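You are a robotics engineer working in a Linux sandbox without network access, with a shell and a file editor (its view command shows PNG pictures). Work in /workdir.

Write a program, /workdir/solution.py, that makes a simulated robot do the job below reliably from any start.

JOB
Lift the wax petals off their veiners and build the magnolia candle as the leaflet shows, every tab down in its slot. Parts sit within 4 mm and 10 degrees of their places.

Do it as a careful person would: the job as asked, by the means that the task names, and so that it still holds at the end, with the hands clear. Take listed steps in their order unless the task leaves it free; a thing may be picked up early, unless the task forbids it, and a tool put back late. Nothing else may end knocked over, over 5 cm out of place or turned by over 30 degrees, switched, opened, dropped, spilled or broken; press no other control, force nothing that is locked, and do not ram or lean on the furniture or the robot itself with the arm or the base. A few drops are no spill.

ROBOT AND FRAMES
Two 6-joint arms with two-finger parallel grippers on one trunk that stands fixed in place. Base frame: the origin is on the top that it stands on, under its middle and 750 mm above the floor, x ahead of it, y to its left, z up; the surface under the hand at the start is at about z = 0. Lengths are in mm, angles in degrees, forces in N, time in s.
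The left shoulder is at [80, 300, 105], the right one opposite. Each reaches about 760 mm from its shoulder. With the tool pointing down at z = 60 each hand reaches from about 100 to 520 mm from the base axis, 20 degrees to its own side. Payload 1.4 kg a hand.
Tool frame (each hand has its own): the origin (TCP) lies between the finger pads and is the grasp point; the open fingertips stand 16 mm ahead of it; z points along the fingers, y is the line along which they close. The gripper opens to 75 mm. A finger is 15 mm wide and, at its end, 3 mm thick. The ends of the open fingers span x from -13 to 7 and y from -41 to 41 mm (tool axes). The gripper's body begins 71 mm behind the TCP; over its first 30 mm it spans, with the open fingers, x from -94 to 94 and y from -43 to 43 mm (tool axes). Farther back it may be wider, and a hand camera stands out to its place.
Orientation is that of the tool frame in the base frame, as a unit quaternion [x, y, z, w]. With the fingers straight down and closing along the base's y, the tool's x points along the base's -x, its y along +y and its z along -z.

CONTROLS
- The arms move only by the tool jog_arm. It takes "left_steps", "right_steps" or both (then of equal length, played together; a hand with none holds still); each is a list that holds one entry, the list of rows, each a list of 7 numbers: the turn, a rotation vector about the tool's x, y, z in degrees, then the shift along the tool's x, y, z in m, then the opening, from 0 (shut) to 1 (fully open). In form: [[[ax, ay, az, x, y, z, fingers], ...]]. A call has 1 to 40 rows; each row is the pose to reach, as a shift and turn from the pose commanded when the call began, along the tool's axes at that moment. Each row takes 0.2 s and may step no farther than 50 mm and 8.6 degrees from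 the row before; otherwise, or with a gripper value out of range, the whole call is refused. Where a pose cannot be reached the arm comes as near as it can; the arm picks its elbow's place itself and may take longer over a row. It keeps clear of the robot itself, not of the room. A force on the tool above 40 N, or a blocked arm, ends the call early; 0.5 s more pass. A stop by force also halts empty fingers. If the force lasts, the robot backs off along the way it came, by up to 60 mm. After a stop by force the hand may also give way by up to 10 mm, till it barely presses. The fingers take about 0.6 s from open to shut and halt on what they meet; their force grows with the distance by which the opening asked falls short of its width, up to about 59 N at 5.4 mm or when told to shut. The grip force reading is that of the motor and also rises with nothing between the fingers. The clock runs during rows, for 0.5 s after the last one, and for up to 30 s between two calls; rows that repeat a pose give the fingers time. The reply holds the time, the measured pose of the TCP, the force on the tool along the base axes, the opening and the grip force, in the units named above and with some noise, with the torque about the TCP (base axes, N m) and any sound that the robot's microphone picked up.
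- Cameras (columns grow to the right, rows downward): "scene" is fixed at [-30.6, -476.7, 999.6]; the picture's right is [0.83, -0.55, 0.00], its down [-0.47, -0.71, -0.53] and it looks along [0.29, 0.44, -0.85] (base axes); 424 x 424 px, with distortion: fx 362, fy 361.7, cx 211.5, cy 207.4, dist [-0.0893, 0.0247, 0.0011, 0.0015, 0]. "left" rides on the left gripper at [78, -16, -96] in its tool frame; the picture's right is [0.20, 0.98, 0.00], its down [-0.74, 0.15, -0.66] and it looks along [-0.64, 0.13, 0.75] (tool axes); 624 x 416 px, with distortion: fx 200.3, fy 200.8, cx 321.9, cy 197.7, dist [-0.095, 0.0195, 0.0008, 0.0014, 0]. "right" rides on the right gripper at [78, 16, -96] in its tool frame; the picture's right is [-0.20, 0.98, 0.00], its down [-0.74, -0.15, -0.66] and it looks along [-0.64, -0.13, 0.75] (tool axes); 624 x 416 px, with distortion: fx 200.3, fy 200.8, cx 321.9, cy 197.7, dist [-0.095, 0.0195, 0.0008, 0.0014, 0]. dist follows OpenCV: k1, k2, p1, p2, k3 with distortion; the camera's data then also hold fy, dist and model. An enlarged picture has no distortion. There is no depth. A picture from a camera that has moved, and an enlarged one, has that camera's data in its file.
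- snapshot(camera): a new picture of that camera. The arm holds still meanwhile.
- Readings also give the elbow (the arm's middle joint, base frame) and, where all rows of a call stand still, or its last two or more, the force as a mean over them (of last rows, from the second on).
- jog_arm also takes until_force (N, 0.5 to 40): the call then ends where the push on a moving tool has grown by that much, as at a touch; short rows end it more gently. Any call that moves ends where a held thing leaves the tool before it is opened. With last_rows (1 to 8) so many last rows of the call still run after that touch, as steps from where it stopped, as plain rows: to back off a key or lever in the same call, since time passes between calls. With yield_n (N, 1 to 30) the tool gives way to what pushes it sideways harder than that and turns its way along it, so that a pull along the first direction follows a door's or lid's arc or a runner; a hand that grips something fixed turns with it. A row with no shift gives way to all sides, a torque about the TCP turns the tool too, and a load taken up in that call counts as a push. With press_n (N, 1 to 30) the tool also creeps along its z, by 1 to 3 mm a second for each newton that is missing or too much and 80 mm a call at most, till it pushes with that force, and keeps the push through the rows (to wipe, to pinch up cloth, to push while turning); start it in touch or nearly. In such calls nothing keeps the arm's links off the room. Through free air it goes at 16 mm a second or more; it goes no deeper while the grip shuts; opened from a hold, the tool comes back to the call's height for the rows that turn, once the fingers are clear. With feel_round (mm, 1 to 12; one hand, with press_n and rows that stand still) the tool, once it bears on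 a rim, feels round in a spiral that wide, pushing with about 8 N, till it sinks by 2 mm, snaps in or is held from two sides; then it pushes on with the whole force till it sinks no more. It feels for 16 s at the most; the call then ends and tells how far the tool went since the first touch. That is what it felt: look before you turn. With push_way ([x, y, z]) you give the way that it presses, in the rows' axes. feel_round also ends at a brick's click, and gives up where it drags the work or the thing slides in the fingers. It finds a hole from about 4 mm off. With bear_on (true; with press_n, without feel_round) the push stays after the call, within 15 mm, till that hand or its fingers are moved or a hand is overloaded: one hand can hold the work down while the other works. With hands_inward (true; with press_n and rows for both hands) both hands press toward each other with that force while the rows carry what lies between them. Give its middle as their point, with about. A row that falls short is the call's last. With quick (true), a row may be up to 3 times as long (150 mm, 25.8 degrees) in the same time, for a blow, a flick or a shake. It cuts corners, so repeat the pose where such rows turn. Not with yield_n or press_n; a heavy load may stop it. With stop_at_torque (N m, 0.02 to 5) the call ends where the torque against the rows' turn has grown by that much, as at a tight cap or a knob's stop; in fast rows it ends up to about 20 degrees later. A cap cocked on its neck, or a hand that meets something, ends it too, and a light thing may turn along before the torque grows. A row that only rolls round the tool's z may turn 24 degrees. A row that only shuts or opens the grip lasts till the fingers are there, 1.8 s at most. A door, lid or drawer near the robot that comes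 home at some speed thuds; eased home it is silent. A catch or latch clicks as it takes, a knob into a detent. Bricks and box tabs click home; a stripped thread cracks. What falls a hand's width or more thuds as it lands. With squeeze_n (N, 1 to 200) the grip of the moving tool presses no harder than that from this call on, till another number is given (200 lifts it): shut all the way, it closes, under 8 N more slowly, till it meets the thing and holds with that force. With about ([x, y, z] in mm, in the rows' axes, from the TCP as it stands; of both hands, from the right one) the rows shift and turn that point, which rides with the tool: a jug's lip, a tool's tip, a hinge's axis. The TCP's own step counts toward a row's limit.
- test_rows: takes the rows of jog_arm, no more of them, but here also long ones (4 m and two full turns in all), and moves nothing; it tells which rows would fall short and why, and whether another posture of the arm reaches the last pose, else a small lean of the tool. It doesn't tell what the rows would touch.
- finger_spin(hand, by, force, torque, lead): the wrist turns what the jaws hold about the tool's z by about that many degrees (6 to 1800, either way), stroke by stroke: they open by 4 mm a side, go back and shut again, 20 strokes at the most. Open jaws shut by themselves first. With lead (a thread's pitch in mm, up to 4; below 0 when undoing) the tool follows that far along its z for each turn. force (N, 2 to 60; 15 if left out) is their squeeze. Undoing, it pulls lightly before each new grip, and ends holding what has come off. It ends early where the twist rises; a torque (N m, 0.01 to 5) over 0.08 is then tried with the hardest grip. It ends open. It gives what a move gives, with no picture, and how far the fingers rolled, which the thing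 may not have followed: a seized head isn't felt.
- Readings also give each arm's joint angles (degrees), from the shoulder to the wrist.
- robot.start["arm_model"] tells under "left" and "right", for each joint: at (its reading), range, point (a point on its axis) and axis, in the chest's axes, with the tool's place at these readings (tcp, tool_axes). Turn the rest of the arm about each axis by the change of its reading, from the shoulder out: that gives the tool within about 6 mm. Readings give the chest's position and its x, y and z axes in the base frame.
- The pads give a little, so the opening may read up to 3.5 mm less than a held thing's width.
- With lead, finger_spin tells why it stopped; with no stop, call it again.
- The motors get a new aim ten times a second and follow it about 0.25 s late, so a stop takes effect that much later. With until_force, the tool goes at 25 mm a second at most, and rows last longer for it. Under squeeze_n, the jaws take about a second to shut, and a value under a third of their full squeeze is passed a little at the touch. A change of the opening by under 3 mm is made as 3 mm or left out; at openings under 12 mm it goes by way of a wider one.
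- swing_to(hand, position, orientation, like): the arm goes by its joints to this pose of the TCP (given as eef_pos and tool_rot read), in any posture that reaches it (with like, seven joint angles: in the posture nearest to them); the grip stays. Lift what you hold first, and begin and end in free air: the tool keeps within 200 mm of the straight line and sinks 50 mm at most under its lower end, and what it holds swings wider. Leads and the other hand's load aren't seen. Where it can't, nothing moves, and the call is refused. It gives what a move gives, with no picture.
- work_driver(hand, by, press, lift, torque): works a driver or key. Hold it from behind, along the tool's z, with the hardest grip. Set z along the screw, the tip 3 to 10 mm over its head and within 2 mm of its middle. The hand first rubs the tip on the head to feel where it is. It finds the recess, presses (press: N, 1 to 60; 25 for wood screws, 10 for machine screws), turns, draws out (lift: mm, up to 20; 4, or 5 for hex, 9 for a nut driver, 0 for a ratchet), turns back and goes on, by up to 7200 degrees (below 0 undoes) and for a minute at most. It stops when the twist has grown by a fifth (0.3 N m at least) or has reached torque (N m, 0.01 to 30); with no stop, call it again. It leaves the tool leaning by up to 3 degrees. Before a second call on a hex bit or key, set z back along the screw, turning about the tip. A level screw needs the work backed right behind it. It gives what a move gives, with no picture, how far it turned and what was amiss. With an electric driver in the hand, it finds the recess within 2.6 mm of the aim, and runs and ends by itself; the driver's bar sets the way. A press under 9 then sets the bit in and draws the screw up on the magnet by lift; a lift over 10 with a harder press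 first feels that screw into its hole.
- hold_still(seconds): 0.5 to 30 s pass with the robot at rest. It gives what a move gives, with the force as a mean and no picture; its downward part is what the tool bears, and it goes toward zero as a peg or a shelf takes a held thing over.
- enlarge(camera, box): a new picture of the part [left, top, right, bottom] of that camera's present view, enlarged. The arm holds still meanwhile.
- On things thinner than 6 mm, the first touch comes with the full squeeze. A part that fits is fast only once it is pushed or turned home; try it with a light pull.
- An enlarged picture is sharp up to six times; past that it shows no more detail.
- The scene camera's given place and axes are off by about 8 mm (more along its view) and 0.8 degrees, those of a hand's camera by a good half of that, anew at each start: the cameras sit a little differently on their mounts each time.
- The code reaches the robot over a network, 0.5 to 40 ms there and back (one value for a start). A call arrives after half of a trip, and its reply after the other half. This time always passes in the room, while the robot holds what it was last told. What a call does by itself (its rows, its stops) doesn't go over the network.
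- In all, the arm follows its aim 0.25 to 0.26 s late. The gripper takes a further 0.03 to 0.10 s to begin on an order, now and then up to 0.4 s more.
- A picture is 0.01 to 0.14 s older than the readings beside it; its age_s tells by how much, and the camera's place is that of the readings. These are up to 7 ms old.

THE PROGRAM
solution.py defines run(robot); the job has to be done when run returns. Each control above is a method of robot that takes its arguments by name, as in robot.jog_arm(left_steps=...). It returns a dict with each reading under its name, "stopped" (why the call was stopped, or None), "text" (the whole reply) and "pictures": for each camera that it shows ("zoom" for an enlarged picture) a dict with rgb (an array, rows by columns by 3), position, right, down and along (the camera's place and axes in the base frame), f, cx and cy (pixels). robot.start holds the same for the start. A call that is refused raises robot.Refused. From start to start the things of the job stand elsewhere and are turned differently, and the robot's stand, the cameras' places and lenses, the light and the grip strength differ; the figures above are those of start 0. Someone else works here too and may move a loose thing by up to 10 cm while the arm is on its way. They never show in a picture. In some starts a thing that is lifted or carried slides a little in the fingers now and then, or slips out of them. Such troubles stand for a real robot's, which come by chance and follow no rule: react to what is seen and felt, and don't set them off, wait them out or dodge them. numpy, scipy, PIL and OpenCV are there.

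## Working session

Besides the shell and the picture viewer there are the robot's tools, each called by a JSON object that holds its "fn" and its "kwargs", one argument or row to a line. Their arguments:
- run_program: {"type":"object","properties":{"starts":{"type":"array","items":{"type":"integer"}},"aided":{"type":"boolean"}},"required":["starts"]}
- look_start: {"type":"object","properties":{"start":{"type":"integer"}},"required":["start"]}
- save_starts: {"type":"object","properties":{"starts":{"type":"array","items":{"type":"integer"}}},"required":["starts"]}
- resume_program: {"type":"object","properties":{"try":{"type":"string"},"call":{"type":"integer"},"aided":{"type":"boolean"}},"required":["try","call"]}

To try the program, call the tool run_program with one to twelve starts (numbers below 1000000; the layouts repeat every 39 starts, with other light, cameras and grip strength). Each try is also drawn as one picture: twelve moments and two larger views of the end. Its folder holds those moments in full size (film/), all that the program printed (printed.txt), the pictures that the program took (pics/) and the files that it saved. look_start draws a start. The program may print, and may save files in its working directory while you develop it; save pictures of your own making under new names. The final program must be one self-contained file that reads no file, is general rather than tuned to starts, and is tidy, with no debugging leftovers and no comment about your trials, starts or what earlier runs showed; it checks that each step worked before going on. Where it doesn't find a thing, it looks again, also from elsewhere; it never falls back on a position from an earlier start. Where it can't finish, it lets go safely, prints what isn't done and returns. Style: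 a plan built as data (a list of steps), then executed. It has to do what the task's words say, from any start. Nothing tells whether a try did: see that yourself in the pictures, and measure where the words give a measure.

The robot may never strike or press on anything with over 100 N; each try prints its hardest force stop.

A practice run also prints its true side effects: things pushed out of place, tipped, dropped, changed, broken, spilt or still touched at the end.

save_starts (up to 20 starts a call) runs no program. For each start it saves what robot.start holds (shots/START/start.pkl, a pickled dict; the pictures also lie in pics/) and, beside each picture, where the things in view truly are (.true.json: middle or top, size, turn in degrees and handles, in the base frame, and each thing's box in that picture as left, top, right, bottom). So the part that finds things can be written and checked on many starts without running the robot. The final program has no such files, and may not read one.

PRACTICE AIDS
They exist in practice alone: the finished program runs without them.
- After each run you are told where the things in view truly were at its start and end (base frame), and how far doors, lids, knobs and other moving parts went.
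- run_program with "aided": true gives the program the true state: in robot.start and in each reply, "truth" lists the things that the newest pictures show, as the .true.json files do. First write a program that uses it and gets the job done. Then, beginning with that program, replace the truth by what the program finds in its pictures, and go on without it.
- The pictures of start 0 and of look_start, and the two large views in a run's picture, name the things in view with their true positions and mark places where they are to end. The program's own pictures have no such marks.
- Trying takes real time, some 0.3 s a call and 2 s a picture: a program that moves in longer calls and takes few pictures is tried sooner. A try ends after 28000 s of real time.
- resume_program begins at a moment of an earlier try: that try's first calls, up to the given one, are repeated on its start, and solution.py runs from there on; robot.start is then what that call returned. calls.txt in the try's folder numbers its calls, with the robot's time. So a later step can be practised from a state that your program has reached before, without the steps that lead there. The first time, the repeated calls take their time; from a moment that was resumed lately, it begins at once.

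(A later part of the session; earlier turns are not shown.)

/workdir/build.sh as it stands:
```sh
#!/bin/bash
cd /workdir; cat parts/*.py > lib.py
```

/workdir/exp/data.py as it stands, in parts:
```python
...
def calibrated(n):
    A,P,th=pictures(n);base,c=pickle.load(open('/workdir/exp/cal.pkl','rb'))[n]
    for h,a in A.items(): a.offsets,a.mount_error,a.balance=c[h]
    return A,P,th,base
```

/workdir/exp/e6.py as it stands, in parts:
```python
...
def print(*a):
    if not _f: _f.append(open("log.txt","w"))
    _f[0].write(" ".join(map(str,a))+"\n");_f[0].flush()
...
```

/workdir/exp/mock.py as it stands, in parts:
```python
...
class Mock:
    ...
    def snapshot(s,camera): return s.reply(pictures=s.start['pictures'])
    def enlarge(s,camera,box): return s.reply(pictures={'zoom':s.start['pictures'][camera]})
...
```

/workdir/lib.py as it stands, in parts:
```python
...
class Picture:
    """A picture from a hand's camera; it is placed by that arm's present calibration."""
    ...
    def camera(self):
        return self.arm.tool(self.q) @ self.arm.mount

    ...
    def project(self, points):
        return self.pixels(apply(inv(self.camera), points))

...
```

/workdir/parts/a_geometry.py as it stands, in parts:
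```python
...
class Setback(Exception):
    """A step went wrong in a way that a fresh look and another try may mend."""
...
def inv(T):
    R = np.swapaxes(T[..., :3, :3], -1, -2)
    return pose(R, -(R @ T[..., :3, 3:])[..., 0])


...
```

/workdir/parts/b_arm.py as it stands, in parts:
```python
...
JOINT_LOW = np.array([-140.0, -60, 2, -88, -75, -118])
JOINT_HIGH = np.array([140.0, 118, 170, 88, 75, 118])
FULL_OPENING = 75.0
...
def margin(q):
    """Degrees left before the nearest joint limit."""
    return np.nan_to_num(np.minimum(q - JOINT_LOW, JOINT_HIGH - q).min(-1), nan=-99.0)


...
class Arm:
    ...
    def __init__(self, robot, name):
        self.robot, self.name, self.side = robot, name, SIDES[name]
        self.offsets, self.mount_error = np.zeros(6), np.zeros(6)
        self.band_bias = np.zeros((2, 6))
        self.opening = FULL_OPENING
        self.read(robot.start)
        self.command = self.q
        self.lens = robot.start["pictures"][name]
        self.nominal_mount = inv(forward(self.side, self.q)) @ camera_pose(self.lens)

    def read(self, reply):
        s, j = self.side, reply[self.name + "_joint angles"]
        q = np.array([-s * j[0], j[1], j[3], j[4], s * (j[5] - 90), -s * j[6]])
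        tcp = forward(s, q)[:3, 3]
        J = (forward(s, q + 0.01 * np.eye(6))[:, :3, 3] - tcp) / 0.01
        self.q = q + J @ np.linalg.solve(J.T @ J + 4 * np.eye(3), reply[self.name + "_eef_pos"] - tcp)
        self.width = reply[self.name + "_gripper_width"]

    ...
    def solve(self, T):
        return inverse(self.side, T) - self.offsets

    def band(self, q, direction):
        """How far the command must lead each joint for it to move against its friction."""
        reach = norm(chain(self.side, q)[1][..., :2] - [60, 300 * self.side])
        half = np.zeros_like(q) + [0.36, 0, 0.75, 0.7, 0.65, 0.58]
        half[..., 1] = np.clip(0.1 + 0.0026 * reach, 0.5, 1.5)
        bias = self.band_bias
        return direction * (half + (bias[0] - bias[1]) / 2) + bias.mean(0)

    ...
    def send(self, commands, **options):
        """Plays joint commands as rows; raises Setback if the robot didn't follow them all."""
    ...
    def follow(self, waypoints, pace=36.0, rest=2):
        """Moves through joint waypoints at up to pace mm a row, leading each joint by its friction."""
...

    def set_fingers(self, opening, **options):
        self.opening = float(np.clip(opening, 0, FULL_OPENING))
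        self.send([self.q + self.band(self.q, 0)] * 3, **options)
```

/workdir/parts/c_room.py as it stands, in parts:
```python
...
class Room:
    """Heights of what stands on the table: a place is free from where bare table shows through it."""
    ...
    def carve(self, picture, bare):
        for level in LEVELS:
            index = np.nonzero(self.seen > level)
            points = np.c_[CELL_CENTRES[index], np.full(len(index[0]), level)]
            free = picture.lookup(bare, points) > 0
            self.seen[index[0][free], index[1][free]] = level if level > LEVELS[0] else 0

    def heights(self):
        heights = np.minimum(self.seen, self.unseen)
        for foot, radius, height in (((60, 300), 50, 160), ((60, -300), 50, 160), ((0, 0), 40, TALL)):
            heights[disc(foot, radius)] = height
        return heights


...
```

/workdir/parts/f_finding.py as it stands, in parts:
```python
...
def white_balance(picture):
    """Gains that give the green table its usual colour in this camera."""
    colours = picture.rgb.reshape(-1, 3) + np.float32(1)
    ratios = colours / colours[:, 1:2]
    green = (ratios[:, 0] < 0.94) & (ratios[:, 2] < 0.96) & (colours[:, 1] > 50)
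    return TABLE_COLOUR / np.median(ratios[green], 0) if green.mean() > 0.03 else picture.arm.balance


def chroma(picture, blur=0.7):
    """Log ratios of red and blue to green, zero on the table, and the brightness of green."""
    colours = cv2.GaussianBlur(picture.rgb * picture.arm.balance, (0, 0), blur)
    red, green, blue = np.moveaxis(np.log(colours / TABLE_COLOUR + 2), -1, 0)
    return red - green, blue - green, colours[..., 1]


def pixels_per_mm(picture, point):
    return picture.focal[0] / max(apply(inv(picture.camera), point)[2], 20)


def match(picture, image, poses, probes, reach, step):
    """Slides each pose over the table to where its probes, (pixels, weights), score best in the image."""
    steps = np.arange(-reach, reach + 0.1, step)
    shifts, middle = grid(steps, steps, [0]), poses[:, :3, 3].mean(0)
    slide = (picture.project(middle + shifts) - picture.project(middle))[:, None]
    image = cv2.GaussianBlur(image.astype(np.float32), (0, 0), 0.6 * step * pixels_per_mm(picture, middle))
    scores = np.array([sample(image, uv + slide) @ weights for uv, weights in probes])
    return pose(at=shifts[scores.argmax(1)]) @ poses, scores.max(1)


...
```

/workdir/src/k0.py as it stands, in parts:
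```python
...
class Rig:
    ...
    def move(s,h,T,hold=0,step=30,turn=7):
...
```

```bash
cd /workdir && python3 - <<'E'
import re
p='parts/b_arm.py';s=open(p).read()
s=s.replace("""        self.band_bias = np.zeros((2, 6))
""","""        self.band_bias, self.balance = np.zeros((2, 6)), np.ones(3, np.float32)
""")
s=s.replace("""    def set_fingers(self, opening, **options):
        self.opening = float(np.clip(opening, 0, FULL_OPENING))
        self.send([self.q + self.band(self.q, 0)] * 3, **options)""","""    def move(self, frame, goal, pace=8):
        \"\"\"A short move that takes a frame on the tool to its goal.\"\"\"
        q = self.solve(goal @ inv(frame))
        if margin(q) < -1.5:
            raise Setback(f"the {self.name} arm can't reach that pose")
        self.follow([np.clip(q, JOINT_LOW + 1.2, JOINT_HIGH - 1.2)], pace, rest=1)

    def set_fingers(self, opening, **options):
        self.opening = float(np.clip(opening, 0, FULL_OPENING))
        self.send([self.q + self.band(self.q, 0)] * 6, **options)""")
open(p,'w').write(s)
p='parts/f_finding.py';s=open(p).read()
s=s.replace('''def match(picture''','''def wide_view(arm):
    reply = arm.robot.snapshot(camera=arm.name)
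    arm.read(reply)
    picture = Picture(arm, reply["pictures"][arm.name])
    arm.balance = white_balance(picture)
    return picture


def close_view(arm, points, border):
    """An enlarged picture of these points and of border mm round them."""
    lens, points = Picture(arm, arm.lens), np.reshape(points, (-1, 3))
    uv = np.clip(lens.project(points), 0, lens.size)
    half = np.ptp(uv, axis=0) / 2 + border * pixels_per_mm(lens, points.mean(0))
    half = np.clip((half / lens.size).max(), 0.085, 0.5) * lens.size
    corner = np.clip((uv.min(0) + uv.max(0)) / 2 - half, 0, lens.size - 2 * half)
    reply = arm.robot.enlarge(camera=arm.name, box=[int(v) for v in np.r_[corner, corner + 2 * half]])
    arm.read(reply)
    return Picture(arm, reply["pictures"]["zoom"])


def bare_table(picture):
    """Pixels that surely show the table; crumbs of wax on it don't count."""
    red, blue, green = chroma(picture, 1.2)
    bare = np.uint8((np.hypot(red, blue) < 0.1) & (green > 25))
    crumb, doubt = (cv2.getStructuringElement(cv2.MORPH_ELLIPSE, (2 * round(mm * picture.focal[0]) + 1,) * 2)
                    for mm in (3.5 / picture.camera[2, 3], 0.007))
    return cv2.erode(cv2.morphologyEx(bare, cv2.MORPH_CLOSE, crumb), doubt)


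def match(picture''',1)
open(p,'w').write(s)
E
./build.sh; cat mont.py; cat > exp/t6.py <<'E'
from data import *
ims=[];maps=[]
for n in map(int,sys.argv[1:]):
    A,P,th,base=calibrated(n);room=Room();k=0
    t0=time.process_time()
    for p in P:
        b=bare_table(p);room.carve(p,b)
        if p.tag=='survey':
            k+=1
            if k in(2,9):
                im=np.ascontiguousarray(p.rgb[::-1,::-1,::-1]).copy();im[b[::-1,::-1]>0]//=np.uint8([1,2,2]);ims.append(im)
    print(n,len(P),time.process_time()-t0)
    H=room.heights();im=cv2.applyColorMap(np.uint8(np.clip(H,0,110)*2.3),cv2.COLORMAP_JET)
    ims.append(cv2.resize(im[::-1,::-1][10:218,69:381],(624,416),interpolation=cv2.INTER_NEAREST))
cv2.imwrite('../v/t6.png',np.vstack([np.hstack(ims[i:i+3]) for i in range(0,len(ims),3)]))
E
cd exp; python3 t6.py 3 5 10
```

```text
import sys,cv2,numpy as np
def montage(ims,cols,scale=1.0,labels=None):
    ims=[cv2.resize(i,None,fx=scale,fy=scale,interpolation=cv2.INTER_CUBIC if scale>1 else cv2.INTER_AREA) if scale!=1 else i.copy() for i in ims]
    h=max(i.shape[0] for i in ims); w=max(i.shape[1] for i in ims)
    rows=(len(ims)+cols-1)//cols
    out=np.zeros((rows*h,cols*w,3),np.uint8)
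    for k,i in enumerate(ims):
        if labels: cv2.putText(i,str(labels[k]),(4,16),0,0.5,(0,255,255),1)
        out[(k//cols)*h:(k//cols)*h+i.shape[0],(k%cols)*w:(k%cols)*w+i.shape[1]]=i
    return out
if __name__=='__main__':
    out,cols,scale=sys.argv[1],int(sys.argv[2]),float(sys.argv[3])
    fs=sys.argv[4:]
    ims=[]
    for f in fs:
        i=cv2.imread(f)
        if i.shape[1]==624: i=np.ascontiguousarray(i[::-1,::-1])
        ims.append(i)
    cv2.imwrite(out,montage(ims,cols,scale,[f.split('/')[-1][:-4] for f in fs]))
3 58 5.107064229
5 54 4.5750972910000005
10 51 4.692016859000001
```

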